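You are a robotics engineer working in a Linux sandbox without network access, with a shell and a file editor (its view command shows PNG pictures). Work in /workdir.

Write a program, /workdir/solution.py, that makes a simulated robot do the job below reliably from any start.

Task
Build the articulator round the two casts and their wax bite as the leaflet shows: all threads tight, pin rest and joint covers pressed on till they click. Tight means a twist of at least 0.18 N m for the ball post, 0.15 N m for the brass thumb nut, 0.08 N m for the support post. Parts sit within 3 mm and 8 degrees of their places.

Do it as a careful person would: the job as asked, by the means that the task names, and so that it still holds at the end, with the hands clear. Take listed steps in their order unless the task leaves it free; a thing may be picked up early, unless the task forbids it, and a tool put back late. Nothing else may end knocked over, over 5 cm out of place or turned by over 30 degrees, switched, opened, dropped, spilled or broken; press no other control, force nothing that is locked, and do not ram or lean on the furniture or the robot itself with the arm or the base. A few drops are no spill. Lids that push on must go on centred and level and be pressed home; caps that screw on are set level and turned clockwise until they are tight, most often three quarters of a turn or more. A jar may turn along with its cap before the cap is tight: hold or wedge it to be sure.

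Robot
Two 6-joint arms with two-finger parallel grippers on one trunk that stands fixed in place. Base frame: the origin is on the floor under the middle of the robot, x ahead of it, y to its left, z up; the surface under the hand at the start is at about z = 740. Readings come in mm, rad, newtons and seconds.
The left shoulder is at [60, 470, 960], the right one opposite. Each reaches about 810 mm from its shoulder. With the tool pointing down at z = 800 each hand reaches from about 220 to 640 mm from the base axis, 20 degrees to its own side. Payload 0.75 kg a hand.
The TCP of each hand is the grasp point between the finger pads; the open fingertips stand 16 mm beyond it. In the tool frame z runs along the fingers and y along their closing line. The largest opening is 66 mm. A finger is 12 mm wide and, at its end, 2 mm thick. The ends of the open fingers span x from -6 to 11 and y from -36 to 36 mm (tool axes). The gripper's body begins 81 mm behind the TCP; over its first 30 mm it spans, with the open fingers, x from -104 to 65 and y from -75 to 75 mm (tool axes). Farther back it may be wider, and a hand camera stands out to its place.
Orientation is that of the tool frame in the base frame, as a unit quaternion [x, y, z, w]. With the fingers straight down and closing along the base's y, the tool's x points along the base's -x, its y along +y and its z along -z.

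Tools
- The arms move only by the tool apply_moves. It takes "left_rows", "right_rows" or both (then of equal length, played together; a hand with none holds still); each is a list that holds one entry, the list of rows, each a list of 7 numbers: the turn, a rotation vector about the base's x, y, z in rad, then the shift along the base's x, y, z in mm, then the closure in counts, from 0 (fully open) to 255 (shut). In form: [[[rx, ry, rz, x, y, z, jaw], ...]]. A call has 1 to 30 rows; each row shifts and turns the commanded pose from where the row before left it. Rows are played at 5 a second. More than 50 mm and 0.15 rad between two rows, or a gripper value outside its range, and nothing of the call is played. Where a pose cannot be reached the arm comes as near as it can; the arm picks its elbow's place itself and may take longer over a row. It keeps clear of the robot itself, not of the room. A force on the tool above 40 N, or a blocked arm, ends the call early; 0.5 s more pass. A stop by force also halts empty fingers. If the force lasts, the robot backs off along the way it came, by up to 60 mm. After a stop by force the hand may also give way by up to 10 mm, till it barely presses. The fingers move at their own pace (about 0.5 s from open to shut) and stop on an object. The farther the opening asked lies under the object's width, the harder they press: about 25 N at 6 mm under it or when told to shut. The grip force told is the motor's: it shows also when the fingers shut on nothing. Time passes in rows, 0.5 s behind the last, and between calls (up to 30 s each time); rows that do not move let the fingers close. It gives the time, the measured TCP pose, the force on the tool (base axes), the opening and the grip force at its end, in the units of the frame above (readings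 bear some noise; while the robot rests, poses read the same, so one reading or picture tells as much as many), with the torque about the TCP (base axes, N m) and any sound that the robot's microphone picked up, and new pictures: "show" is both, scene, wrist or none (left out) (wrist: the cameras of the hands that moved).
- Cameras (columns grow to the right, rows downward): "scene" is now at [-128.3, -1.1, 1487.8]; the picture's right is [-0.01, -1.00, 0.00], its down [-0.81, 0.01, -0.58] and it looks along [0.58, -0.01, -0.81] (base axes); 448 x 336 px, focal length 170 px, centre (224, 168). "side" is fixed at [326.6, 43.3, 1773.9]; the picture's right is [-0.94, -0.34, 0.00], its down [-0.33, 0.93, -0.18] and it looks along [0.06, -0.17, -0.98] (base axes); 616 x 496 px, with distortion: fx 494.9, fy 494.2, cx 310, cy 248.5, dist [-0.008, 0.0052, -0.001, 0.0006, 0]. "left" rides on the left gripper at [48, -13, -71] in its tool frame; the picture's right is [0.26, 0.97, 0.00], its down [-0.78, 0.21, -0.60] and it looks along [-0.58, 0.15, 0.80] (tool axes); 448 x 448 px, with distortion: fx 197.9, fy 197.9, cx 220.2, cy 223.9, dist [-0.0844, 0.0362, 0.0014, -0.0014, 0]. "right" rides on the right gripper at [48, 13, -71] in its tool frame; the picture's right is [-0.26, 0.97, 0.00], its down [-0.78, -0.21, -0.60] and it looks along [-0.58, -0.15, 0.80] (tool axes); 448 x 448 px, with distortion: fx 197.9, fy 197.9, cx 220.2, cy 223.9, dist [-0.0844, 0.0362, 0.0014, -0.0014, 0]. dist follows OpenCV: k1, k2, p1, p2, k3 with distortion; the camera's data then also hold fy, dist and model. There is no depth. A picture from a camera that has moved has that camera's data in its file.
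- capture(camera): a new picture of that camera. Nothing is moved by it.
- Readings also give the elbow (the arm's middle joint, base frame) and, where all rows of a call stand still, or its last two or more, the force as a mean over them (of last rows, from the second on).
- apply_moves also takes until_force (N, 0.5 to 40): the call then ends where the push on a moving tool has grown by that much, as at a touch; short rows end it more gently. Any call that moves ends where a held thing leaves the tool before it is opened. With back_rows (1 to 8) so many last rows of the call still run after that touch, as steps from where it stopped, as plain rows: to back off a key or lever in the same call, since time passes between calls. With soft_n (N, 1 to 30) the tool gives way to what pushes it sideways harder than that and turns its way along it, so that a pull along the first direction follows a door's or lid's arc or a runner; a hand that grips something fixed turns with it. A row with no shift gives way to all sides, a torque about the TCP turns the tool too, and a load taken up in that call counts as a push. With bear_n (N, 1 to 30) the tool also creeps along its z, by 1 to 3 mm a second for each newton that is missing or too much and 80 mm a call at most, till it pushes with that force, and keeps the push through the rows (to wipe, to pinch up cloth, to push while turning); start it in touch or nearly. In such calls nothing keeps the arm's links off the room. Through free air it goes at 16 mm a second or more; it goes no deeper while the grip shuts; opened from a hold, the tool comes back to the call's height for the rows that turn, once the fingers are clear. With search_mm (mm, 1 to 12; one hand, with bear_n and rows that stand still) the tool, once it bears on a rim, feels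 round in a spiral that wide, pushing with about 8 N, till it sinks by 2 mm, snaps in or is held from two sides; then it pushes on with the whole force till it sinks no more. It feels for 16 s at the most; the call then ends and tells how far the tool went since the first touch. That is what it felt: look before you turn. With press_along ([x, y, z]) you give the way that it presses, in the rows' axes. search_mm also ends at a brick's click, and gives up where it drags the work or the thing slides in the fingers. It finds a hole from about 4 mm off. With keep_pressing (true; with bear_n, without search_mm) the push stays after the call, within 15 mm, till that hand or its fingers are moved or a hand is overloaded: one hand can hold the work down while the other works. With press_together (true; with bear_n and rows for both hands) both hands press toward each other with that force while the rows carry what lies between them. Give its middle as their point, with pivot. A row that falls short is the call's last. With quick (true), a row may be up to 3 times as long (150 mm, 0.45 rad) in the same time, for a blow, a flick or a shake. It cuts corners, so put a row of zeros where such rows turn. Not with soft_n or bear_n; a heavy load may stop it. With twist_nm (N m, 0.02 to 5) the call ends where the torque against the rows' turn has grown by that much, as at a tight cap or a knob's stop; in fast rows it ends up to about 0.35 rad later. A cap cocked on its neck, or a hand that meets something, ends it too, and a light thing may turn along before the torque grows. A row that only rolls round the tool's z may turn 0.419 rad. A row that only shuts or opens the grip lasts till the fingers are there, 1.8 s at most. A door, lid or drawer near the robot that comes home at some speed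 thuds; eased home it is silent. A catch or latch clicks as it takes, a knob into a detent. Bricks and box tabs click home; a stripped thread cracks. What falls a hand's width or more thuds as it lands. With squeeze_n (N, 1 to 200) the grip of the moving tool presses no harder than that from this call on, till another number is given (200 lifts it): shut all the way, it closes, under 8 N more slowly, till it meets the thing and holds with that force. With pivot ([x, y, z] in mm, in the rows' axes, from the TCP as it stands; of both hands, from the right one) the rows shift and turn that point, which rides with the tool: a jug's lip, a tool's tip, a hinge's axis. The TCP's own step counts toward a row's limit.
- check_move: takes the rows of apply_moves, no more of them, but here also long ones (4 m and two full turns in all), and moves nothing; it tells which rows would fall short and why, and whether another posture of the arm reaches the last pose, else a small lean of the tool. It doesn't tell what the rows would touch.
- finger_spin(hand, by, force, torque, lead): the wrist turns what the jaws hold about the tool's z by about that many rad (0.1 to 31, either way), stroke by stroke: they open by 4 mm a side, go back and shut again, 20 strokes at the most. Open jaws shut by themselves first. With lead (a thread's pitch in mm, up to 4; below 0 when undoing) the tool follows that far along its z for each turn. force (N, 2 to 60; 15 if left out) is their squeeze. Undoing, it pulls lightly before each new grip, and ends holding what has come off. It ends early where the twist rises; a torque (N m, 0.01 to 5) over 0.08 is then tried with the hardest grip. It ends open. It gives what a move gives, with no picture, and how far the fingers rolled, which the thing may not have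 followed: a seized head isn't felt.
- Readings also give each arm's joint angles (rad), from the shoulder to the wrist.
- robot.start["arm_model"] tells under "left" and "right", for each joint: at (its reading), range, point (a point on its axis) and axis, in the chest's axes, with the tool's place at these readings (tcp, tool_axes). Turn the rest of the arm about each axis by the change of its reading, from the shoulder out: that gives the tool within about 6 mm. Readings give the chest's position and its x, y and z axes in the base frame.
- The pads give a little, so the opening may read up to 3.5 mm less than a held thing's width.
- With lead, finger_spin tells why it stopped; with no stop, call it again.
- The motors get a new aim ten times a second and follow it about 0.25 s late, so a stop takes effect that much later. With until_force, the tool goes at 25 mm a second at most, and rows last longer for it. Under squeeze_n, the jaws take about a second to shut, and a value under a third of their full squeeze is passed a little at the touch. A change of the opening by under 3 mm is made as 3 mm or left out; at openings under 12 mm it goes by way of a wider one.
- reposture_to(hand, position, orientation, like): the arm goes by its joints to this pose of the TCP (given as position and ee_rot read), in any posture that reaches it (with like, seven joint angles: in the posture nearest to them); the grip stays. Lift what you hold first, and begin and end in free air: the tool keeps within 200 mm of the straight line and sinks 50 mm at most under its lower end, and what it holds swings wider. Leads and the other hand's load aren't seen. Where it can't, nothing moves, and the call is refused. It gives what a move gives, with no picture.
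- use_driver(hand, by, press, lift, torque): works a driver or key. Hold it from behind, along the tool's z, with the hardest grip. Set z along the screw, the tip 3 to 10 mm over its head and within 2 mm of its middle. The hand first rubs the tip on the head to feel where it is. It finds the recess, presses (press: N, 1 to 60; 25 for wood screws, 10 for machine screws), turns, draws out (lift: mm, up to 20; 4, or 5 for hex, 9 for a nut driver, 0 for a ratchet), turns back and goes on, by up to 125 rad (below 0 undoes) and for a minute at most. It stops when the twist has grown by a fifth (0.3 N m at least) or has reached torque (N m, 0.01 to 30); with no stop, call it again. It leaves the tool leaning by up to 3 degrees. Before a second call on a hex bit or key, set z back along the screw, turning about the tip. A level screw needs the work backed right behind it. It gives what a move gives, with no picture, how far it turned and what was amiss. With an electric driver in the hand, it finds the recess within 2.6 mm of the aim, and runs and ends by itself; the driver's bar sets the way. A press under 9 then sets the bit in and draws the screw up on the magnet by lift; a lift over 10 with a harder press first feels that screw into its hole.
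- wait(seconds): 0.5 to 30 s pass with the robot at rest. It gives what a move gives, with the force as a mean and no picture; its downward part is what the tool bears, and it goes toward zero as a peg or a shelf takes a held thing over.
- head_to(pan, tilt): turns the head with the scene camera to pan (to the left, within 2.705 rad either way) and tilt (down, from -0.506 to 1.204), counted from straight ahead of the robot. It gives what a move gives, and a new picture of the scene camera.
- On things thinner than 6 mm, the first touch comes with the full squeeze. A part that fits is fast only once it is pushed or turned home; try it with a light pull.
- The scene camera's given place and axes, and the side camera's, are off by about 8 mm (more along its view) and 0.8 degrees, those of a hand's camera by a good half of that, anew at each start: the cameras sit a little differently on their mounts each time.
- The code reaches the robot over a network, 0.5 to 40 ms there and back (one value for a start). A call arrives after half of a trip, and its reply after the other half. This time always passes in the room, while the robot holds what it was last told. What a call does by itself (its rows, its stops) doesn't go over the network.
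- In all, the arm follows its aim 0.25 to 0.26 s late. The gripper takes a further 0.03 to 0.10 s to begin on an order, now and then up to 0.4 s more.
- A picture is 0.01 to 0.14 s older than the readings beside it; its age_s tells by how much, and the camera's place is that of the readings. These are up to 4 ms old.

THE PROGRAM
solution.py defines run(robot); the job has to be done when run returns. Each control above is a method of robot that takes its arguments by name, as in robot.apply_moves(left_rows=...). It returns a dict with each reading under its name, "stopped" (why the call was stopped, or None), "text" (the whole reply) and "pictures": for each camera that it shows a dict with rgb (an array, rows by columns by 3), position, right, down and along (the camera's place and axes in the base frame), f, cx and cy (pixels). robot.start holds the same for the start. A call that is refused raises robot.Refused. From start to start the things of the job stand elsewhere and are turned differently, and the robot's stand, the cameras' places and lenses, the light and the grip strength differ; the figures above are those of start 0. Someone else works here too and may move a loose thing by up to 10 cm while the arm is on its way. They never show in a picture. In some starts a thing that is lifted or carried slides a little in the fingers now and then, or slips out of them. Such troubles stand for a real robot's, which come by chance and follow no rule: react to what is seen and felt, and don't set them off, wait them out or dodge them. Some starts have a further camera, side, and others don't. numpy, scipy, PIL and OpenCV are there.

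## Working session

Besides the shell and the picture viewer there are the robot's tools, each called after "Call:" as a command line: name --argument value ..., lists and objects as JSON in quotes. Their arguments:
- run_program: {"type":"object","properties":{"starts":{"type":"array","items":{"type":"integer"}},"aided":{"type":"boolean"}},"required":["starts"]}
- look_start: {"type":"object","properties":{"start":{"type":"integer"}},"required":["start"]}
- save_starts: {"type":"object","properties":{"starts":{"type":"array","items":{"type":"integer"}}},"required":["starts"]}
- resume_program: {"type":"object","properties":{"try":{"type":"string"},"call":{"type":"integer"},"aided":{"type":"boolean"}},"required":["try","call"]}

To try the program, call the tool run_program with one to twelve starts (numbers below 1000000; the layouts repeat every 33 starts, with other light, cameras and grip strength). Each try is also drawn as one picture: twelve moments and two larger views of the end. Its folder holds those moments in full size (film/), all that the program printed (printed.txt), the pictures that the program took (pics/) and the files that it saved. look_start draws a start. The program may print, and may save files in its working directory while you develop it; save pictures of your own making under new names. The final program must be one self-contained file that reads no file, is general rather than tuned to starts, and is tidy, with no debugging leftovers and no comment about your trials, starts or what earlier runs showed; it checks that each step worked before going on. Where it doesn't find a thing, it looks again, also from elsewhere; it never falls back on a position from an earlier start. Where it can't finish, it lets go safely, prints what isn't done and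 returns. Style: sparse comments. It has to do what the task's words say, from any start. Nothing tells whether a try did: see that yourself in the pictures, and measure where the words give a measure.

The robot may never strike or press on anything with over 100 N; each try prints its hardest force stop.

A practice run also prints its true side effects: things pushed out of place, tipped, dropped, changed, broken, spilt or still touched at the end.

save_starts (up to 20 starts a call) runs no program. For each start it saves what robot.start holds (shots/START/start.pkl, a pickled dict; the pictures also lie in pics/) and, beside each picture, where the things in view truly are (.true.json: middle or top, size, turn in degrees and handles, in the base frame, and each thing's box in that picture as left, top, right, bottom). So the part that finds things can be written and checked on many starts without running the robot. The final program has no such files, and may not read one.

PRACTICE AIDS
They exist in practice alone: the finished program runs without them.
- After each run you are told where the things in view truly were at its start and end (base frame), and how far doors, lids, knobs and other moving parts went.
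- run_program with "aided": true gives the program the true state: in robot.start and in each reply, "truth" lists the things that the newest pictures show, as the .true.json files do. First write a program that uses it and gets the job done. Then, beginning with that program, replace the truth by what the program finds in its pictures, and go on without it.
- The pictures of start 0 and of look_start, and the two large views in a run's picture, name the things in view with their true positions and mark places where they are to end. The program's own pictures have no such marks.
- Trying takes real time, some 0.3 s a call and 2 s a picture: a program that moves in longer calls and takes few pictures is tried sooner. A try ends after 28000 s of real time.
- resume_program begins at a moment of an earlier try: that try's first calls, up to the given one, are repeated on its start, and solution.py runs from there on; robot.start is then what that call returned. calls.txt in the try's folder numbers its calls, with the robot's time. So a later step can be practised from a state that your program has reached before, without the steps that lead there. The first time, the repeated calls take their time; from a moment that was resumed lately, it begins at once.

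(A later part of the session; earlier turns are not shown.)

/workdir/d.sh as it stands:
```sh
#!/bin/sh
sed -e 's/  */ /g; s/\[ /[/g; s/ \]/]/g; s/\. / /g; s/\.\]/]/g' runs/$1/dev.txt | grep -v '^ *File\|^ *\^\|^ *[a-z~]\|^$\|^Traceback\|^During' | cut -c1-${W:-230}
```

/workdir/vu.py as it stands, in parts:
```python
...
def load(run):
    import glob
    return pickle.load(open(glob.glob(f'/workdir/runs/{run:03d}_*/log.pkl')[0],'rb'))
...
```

```bash
cd /workdir && cat src/h_planner.py devtail.py ex5.py e.sh
```

```text
# ---------------------------------------------------------------- choosing grips and free spots

Handle = namedtuple('Handle', 'y tips width turns')
HANDLES = {
    'rest': Handle(0, 4, 34, 1), 'pillar': Handle(0, 48, 20, 1),
    'bar': Handle(0, 3, 24, 1), 'ball': Handle(0, 4.5, 25.5, 1), 'green': Handle(0, 2.5, 56, 12),
    'plaster': Handle(6, 5, 58, 2), 'lower': Handle(6, 3.5, 58, 2), 'wax': Handle(10, 2.5, 58, 2),
    'upper': Handle(6, 13, 58, 2), 'red': Handle(0, 2.5, 56, 12), 'arm': Handle(28, 2.5, 27, 2),
    'support': Handle(0, 7, 18, 1), 'nut': Handle(0, 5.5, 29.5, 1), 'pin': Handle(0, 114, 16, 1),
    'cover': Handle(0, 4.5, 25.5, 1),
}
ARM_BOSS = Handle(NOSE_Y, 12, 19.6, 24)
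NOWHERE = np.zeros((0, 2))
SETTLES_FROM = {'pin': [0], 'pillar': [0], 'support': [0, 12]}
LEANS = np.array([0, 10, -10, 18, -20, 26, 33, 40, 46]) * DEG
HAND_CLOUD = np.vstack([PALM.cloud, carry(shift(y=8), FINGERS[1].cloud), carry(shift(y=-8), FINGERS[-1].cloud)])[::5]
HAND_CORNERS = np.vstack([PALM.corners, carry(shift(y=33), FINGERS[1].corners), carry(shift(y=-33), FINGERS[-1].corners)])


def spins(kind):
    """The turns that leave a part alike."""
    count = 24 if kind in ROUND else 2 if kind in ('bar', 'green', 'red') else 1
    return [turn(Z, 2 * np.pi * k / count) for k in range(count)]


def hand_clearance(T, opening, points):
    local = carry(inv(T), points)
    local = local[(np.abs(local - (-20, 0, -110)) < (115, 105, 160)).all(1)]
    folded = np.c_[local[:, 0], np.abs(local[:, 1]) - opening / 2, local[:, 2]]
    return min(FINGERS[1].distance(folded[local[:, 2] > -100]), PALM.distance(local[local[:, 2] < -30]), 30)


def behind_bench(T):
    """How far the hand reaches into the space where the leaflet leans, behind the parts."""
    corners = carry(T, HAND_CORNERS)
    return (corners[:, 0] - 0.42 * (corners[:, 2] - TABLE)).max() - max(LEAFLET_X, T[0, 3] + 22)


Plan = namedtuple('Plan', 'cost arm handle grip spin way', defaults=[None] * 5)


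class Planner:
    """Works on the parts as they stand now, for the moving of one of them."""

    def __init__(self, belief, body, handle=None, also=(), skip=()):
        self.belief, self.body, self.handle = belief, body, handle or body and HANDLES[body.kind]
        clouds = [carry(other.pose, other.shape.cloud) for other in belief.bodies
                  if other not in (body, *skip) and not isinstance(other.parent, Arm)]
        self.points = np.vstack([*clouds, *belief.fixtures, *also, np.zeros((1, 3))])

    def cost(self, arm, T, lift):
        """What speaks against this tool pose and the way straight up from it."""
        cost = 0
        for pose_ in (T, shift(z=lift) @ T):
            q = arm.joints_at(pose_)
            if q is None or (q < JOINT_MIN).any() or (q > JOINT_MAX).any():
                return np.inf
            cost += 0.1 * q[5] ** 2 + 0.15 * q[3] ** 2 + 4 * max(0.95 - q[2], 0) + 2 * max(0.6 - q[4], 0)
        if behind_bench(T) > 0 or carry(T, PALM.corners)[:, 2].min() < TABLE + 8:
            return np.inf
        near = self.points[np.linalg.norm(self.points - T[:3, 3], axis=1) < 260]
        above = near[near[:, 2] > carry(T, (3, 0, 16))[2] + 1.5]
        opening = min(self.handle.width + 16, OPEN)
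        room = min(hand_clearance(shift(z=h) @ T, opening, above) for h in np.arange(0, lift + 30, 15))
        return np.inf if room < 1.5 else cost + 12 / room

    def best_spin(self, arm, T, grip, lift):
        return min(((self.cost(arm, T @ spin @ grip, lift), spin) for spin in spins(self.body.kind)), key=itemgetter(0))

    def grips(self, upright):
        """Tool poses in the part's frame, with what speaks against each."""
        kind, handle = self.body.kind, self.handle
        for lean, k in product(LEANS[:1 if upright else None], range(handle.turns)):
            R = downward(2 * np.pi * k / handle.turns + np.pi / 2 * (kind != 'bar'), lean)
            height = handle.tips + 5 * np.cos(lean) + 5.5 * abs(np.sin(lean))
            grip = pose(R, [0, handle.y, height] - R @ PAD)
            if PALM.distance(carry(inv(grip), self.body.shape.corners)) > 5:
                yield grip, 4 * abs(lean) + 3 * (k and handle.turns == 2)

    def picks(self, arm, start, upright=False):
        """The grips that can be taken on the part at this pose, each with its cost and the spin that suits it."""
        found = []
        for grip, cost in self.grips(upright):
            extra, spin = self.best_spin(arm, start, grip, 40)
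            if extra < np.inf:
                found.append((cost + extra, grip, spin))
        return found

    def plan(self, arm, picks, goal, lift=40):
        """The best way to bring the part to the goal with one of these picks, or None."""
        best = Plan(np.inf)
        for cost, grip, spin in picks:
            if cost < best.cost:
                extra, goal_spin = self.best_spin(arm, goal, grip, lift)
                if cost + extra < best.cost:
                    best = Plan(cost + extra, arm, self.handle, spin @ grip, goal_spin @ inv(spin))
        return best if best.arm else None

    def free_spots(self, bench, keep_clear):
        """Poses on bare bench that leave room round the part, with a cost for being cramped or far."""
        body, tree = self.body, cKDTree(np.vstack([self.points[:, :2], keep_clear]))
        outline = body.shape.cloud[::5] * (1, 1, 0)
        spots = []
        for yaw in yaw_of(body.pose) + np.array([0] if body.kind in ROUND else [0, -25, 25, -50, 50]) * DEG:
            offsets = carry(turn(Z, yaw), outline)[:, :2]
            for place in BENCH_GRID[::2, ::2][bench[::2, ::2]]:
                cells = np.rint((place + offsets - BENCH[0]) / 10).astype(int).clip(0, np.array(bench.shape) - 1)
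                if bench[cells[:, 0], cells[:, 1]].all():
                    room = tree.query(place + offsets)[0].min()
                    if room > 14:
                        way = np.linalg.norm(place - body.pose[:2, 3]) + 60 * abs(yaw - yaw_of(body.pose))
                        spots.append((60 / min(room, 45) + way / 150, pose(rot(Z * yaw), [*place, TABLE])))
        return sorted(spots, key=lambda spot: spot[0])


class Righting(Planner):
    """Plans for a round part that has fallen over: the fingers close level and may lean any way to its axis."""

    def grips(self, upright):
        if self.handle is not HANDLES[self.body.kind]:
            yield pose(rot(X * np.pi / 2), Z * self.handle.width / 2) @ pose(p=-PAD), 0
            return
        for lean in np.arange(-180, 180, 8) * DEG:
            R = downward(np.pi / 2, lean)
            yield pose(R, Z * (self.handle.tips + 3) - R @ PAD), 0

    def cost(self, arm, T, lift):
        lower_tip = carry(T, FINGERTIPS)[2] - abs(T[2, 1]) * (self.handle.width / 2 + 10)
        if abs(T[2, 1]) > (0.3 if lower_tip > TABLE + 2 else 0.132) or T[2, 2] > -0.45:
            return np.inf
        return super().cost(arm, T, lift) + 3 * tilt_of(T) ** 2 + 10 * abs(T[2, 1])

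    def poses(self, place, tilt):
        """The part resting at that place with this tilt, turned every way that keeps it clear of the others."""
        shape = self.body.shape
        near = self.points[np.linalg.norm(self.points - place, axis=1) < 120]
        for yaw in np.arange(0, 360, 30 if tilt % 180 else 360) * DEG:
            T = resting(shape, yaw, tilt * DEG, place[2])
            T = shift(*(place - carry(T, Z * shape.height / 2))[:2]) @ T
            if not tilt or shape.distance(carry(inv(T), near)) > 12:
                yield T

    def to_any(self, picks, goals):
        plans = [plan._replace(way=[goal @ plan.spin]) for goal in goals for arm in picks
                 if (plan := self.plan(arm, picks[arm], goal))]
        return min(plans, key=itemgetter(0), default=None)

    def first_of(self, picks, tilts, places):
        plans = (self.to_any(picks, self.poses(place, tilt)) for tilt, place in product(tilts, places))
        return next(filter(None, plans), None) if any(picks.values()) else None

    def roomy_places(self, bench):
        """Places spread over the bench, those with most room and at the right arm's easiest reach first."""
        tree = cKDTree(self.points[:, :2])
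        places = [spot[:3, 3] for _, spot in self.free_spots(cv2.erode(np.uint8(bench), np.ones((9, 9))) > 0, NOWHERE)]
        places.sort(key=lambda place: abs(np.linalg.norm((place - SHOULDER['right'])[:2]) - 420) / 5
                    - min(tree.query(place[:2])[0], 70))
        chosen = []
        for place in places:
            if all(np.linalg.norm(place - other) > 50 for other in chosen):
                chosen.append(place)
        return chosen[:24]

    def next_move(self, arms, bench):
        """A plan that stands the part up, or lays it where that can be done next, or just where there is more room."""
        body, places = self.body, self.roomy_places(bench)
        home, tilts = [body.home[:3, 3]] * (body.kind == 'pin'), SETTLES_FROM.get(body.kind, (0, 15, 30))
        picks = {arm: self.picks(arm, body.pose) for arm in arms}
        if plan := self.first_of(picks, tilts, home or places):
            return plan
        sidewise = Righting(self.belief, body)
        for place in places if any(picks.values()) else ():
            for T in self.poses(place, 90 if body.pose[2, 2] > -0.9 else 110):
                if plan := self.to_any(picks, [T]):
                    later = T @ turn(X, (LYING[body.kind].tilts[-1] - 90) * DEG)
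                    if sidewise.first_of({arm: sidewise.picks(arm, later) for arm in arms}, tilts, home or [place]):
                        return plan
        better = [place for place in places[:8] if np.linalg.norm(place - body.pose[:3, 3]) > 60]
        return self.first_of(picks, [round(np.arccos(body.pose[2, 2]) / DEG)], better)

import pickle, os, sys, glob, time as _time, traceback
np.set_printoptions(precision=1,suppress=True,linewidth=250)
KIND={'articulator base':'base','pillar':'pillar','cross bar':'bar','green mounting plate':'green','plaster block':'plaster','lower cast':'lower','wax bite':'wax','upper cast':'upper','red mounting plate':'red','upper arm':'arm','guide pin':'pin','ball post':'ball','pin rest':'rest'}
def truth_pose(x):
    k=KIND[x['name']];s=SHAPES[k];R=rot(Z*x['yaw']*DEG);m=(s.low+s.high)/2
    return k,pose(R,np.array(x['centre'])-R@m),x['tilt'],x['foot_top_z']
class Logged:
    def __init__(s,robot):
        s._r=robot;s.start=robot.start;s.Refused=robot.Refused;s.log=[('start',{},s.slim(robot.start))];s.n=0;s.truth={};s.file=open('dev.txt','w',buffering=1)
    @staticmethod
    def slim(o):
        o=dict(o);o['pictures']={k:{**p,'rgb':None} for k,p in o.get('pictures',{}).items()};return o
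    def __getattr__(s,name):
        f=getattr(s._r,name)
        def call(**kw):
            s.n+=1
            o=f(**kw);s.log.append((name,kw,s.slim(o)));s.heard=o.get('heard')
            extra=[l for l in o['text'].split('\n') if not l.startswith(('time','left','right','chest','head','stops so far','stopped','taken'))]
            if o.get('stopped') or extra: print(f'  #{s.n} {name}',{k:v for k,v in kw.items() if 'rows' not in k},'STOP',o.get('stopped'),extra,file=s.file)
            if o.get('truth'): s.truth=[truth_pose(x) for x in o['truth'] if x['name'] in KIND];s.raw=o['truth']
            return o
        return call
def dev_note(self,tag,arm=None,body=None,*a):
    r=self.robot;txt=f'#{r.n} {self.reply["time"]:.0f}s {tag}'
    if body is not None:
        base=self.base.pose;L=inv(base)@body.pose if np.linalg.norm(between(base,body.pose)[:2])<100 and body.kind!='base' else None
        txt+=f' {body.kind} fit {body.fit if body.fit is None else round(body.fit,2)}'
        T=body.pose if L is None else L
        txt+=f' {"W" if L is None else "B"}{T[:3,3]} y{yaw_of(T)/DEG:.1f} t{tilt_of(T)/DEG:.1f}'
        c=[x for x in r.truth if x[0]==body.kind];tb=[x for x in r.truth if x[0]=='base']
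        if c and r.log[-1][2].get('truth'):
            x=min(c,key=lambda x:np.linalg.norm(between(x[1],body.pose)[:3]));T=x[1] if L is None or not tb else inv(tb[0][1])@x[1]
            txt+=f' TRUE{T[:3,3]} y{yaw_of(T)/DEG:.0f} t{x[2]}'
    if arm is not None: txt+=f' {arm.side[0]} w{arm.width:.1f} lean{tilt_of(arm.pose)/DEG:.0f} F{arm.force.round()}'
    print(txt,*[np.round(v,2) if isinstance(v,(float,np.ndarray)) else v for v in a],file=r.file)
Handling.note=dev_note
def freeze(job):
    B=job.belief;idx={id(m):i for i,m in enumerate(B.arms+B.bodies)};ref=lambda m:None if m is None else -1 if m is Bench else idx[id(m)]
    return dict(P=B.P.copy(),fixtures=B.fixtures,arms=[{**{k:(v.copy() if isinstance(v,np.ndarray) else v) for k,v in vars(a).items()},'held':ref(a.held)} for a in B.arms],
        bodies=[{**{k:v for k,v in vars(b).items() if k!='shape'},'parent':ref(b.parent)} for b in B.bodies],bench=job.bench.copy(),seated=[(ref(b),T) for b,T in job.seated.items()],n=job.robot.n)
def thaw(job,d):
    B=job.belief;B.P=d['P'].copy();B.fixtures=d.get('fixtures',[HOLDERS[k].cloud+p for k,p in (('pin',(582,187,740)),('pillar',(530,186,740)),('pillar',(478,186,740)))]);B.bodies=[Body(b['kind'],b['local']) for b in d['bodies']];M=B.arms+B.bodies;ref=lambda i:None if i is None else Bench if i<0 else M[i]
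    for a,v in zip(B.arms,d['arms']): vars(a).update({k:(x.copy() if isinstance(x,np.ndarray) else x) for k,x in v.items()});a.held=ref(v['held'])
    for b,v in zip(B.bodies,d['bodies']): vars(b).update(v);b.parent=ref(v['parent'])
    job.bench=d['bench'];job.seated={ref(x[0]):x[1] for x in d['seated'] if isinstance(x,tuple)}
def checkpoint(job,tag):
    pickle.dump((tag,freeze(job)),open(f'ck_{job.reply["time"]:.1f}_{job.reply["right_position"][0]:.1f}.pkl','wb'));print(f'CHECKPOINT {tag} call {job.robot.n}',file=job.robot.file)
def resumed(job):
    job.active=None
    if job.reply['time']==0: return None
    fs=sorted(glob.glob(f'/workdir/runs/*/ck_{job.reply["time"]:.1f}_*.pkl'))
    c=[pickle.load(open(f,'rb')) for f in fs]
    tag,d=min(c,key=lambda x:np.linalg.norm(x[1]['arms'][1]['reading'][:3,3]-job.reply['right_position']))
    thaw(job,d);job.robot.n=d['n'];return tag
_look=Rig.look
def dev_look(self,arm):
    try:
        st=freeze(self);st.pop('fixtures');st['P']=st['P'].astype(np.float32);st['bench']=None
    except Exception: st=None
    v=_look(self,arm)
    with open('looks.pkl','ab') as f: pickle.dump((self.robot.n,arm.side,st,{k:x for k,x in vars(v.picture).items() if k not in('rgb','soft')}),f)
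    return v
Rig.look=dev_look
def run(robot):
    robot=Logged(robot)
    try: main(robot)
    except Exception: traceback.print_exc(file=robot.file);print(traceback.format_exc()[-300:])
    finally: pickle.dump(robot.log,open('log.pkl','wb'))
def report(job):
    r=job.robot;T={}
    for n,kw,o in r.log:
        for x in o.get('truth') or []:
            if x['name'] in KIND: k,P,_,_=truth_pose(x);T[k,round(P[0,3]/15),round(P[1,3]/15)]=P
    out=[]
    for b in job.belief.bodies:
        c=[P for (k,_,_),P in T.items() if k==b.kind]
        if c:
            P=min(c,key=lambda P:np.linalg.norm(between(P,b.pose)[:2]));d=between(P,b.pose);y=0 if b.kind in ROUND else wrap(d[5],PERIODS.get(b.kind,2*np.pi))/DEG
            if np.linalg.norm(d[:2])>9 or abs(y)>4 and b.kind not in BOSSES: out.append(f'{b.kind} off {d[:2].round()} {y:.0f}')
    kinds=[b.kind for b in job.belief.bodies if not b.lost]
    print('SURVEY',r.n,'missing',[k for k,c in COUNTS.items() if kinds.count(k)<c],out,file=r.file)
UPTO=19
def main(robot):
    job=Job(robot);tag=resumed(job)
    try:
        if tag is None:
            try: job.survey()
            finally: report(job)
            checkpoint(job,'surveyed')
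        while len(job.seated)<UPTO:
            job.fit(STEPS[len(job.seated)]);checkpoint(job,f'step {len(job.seated)}')
    except (Trouble,robot.Refused) as t:
        traceback.print_exc(file=robot.file);job.doubts.append(f'{t} at step {len(job.seated)}')
    job.park()
    print(job.doubts,robot.n,'calls',round(_time.process_time()),'cpu')
#!/bin/sh
W=400 ./d.sh $1 | sed 's/ fit//; s/stopped in row//; s/the commanded pose is now the measured one//; s/^#\([0-9]*\) [0-9]*s/\1/; s/ lean/ l/; s/TRUE/T/' | cut -c1-${W:-150}
```

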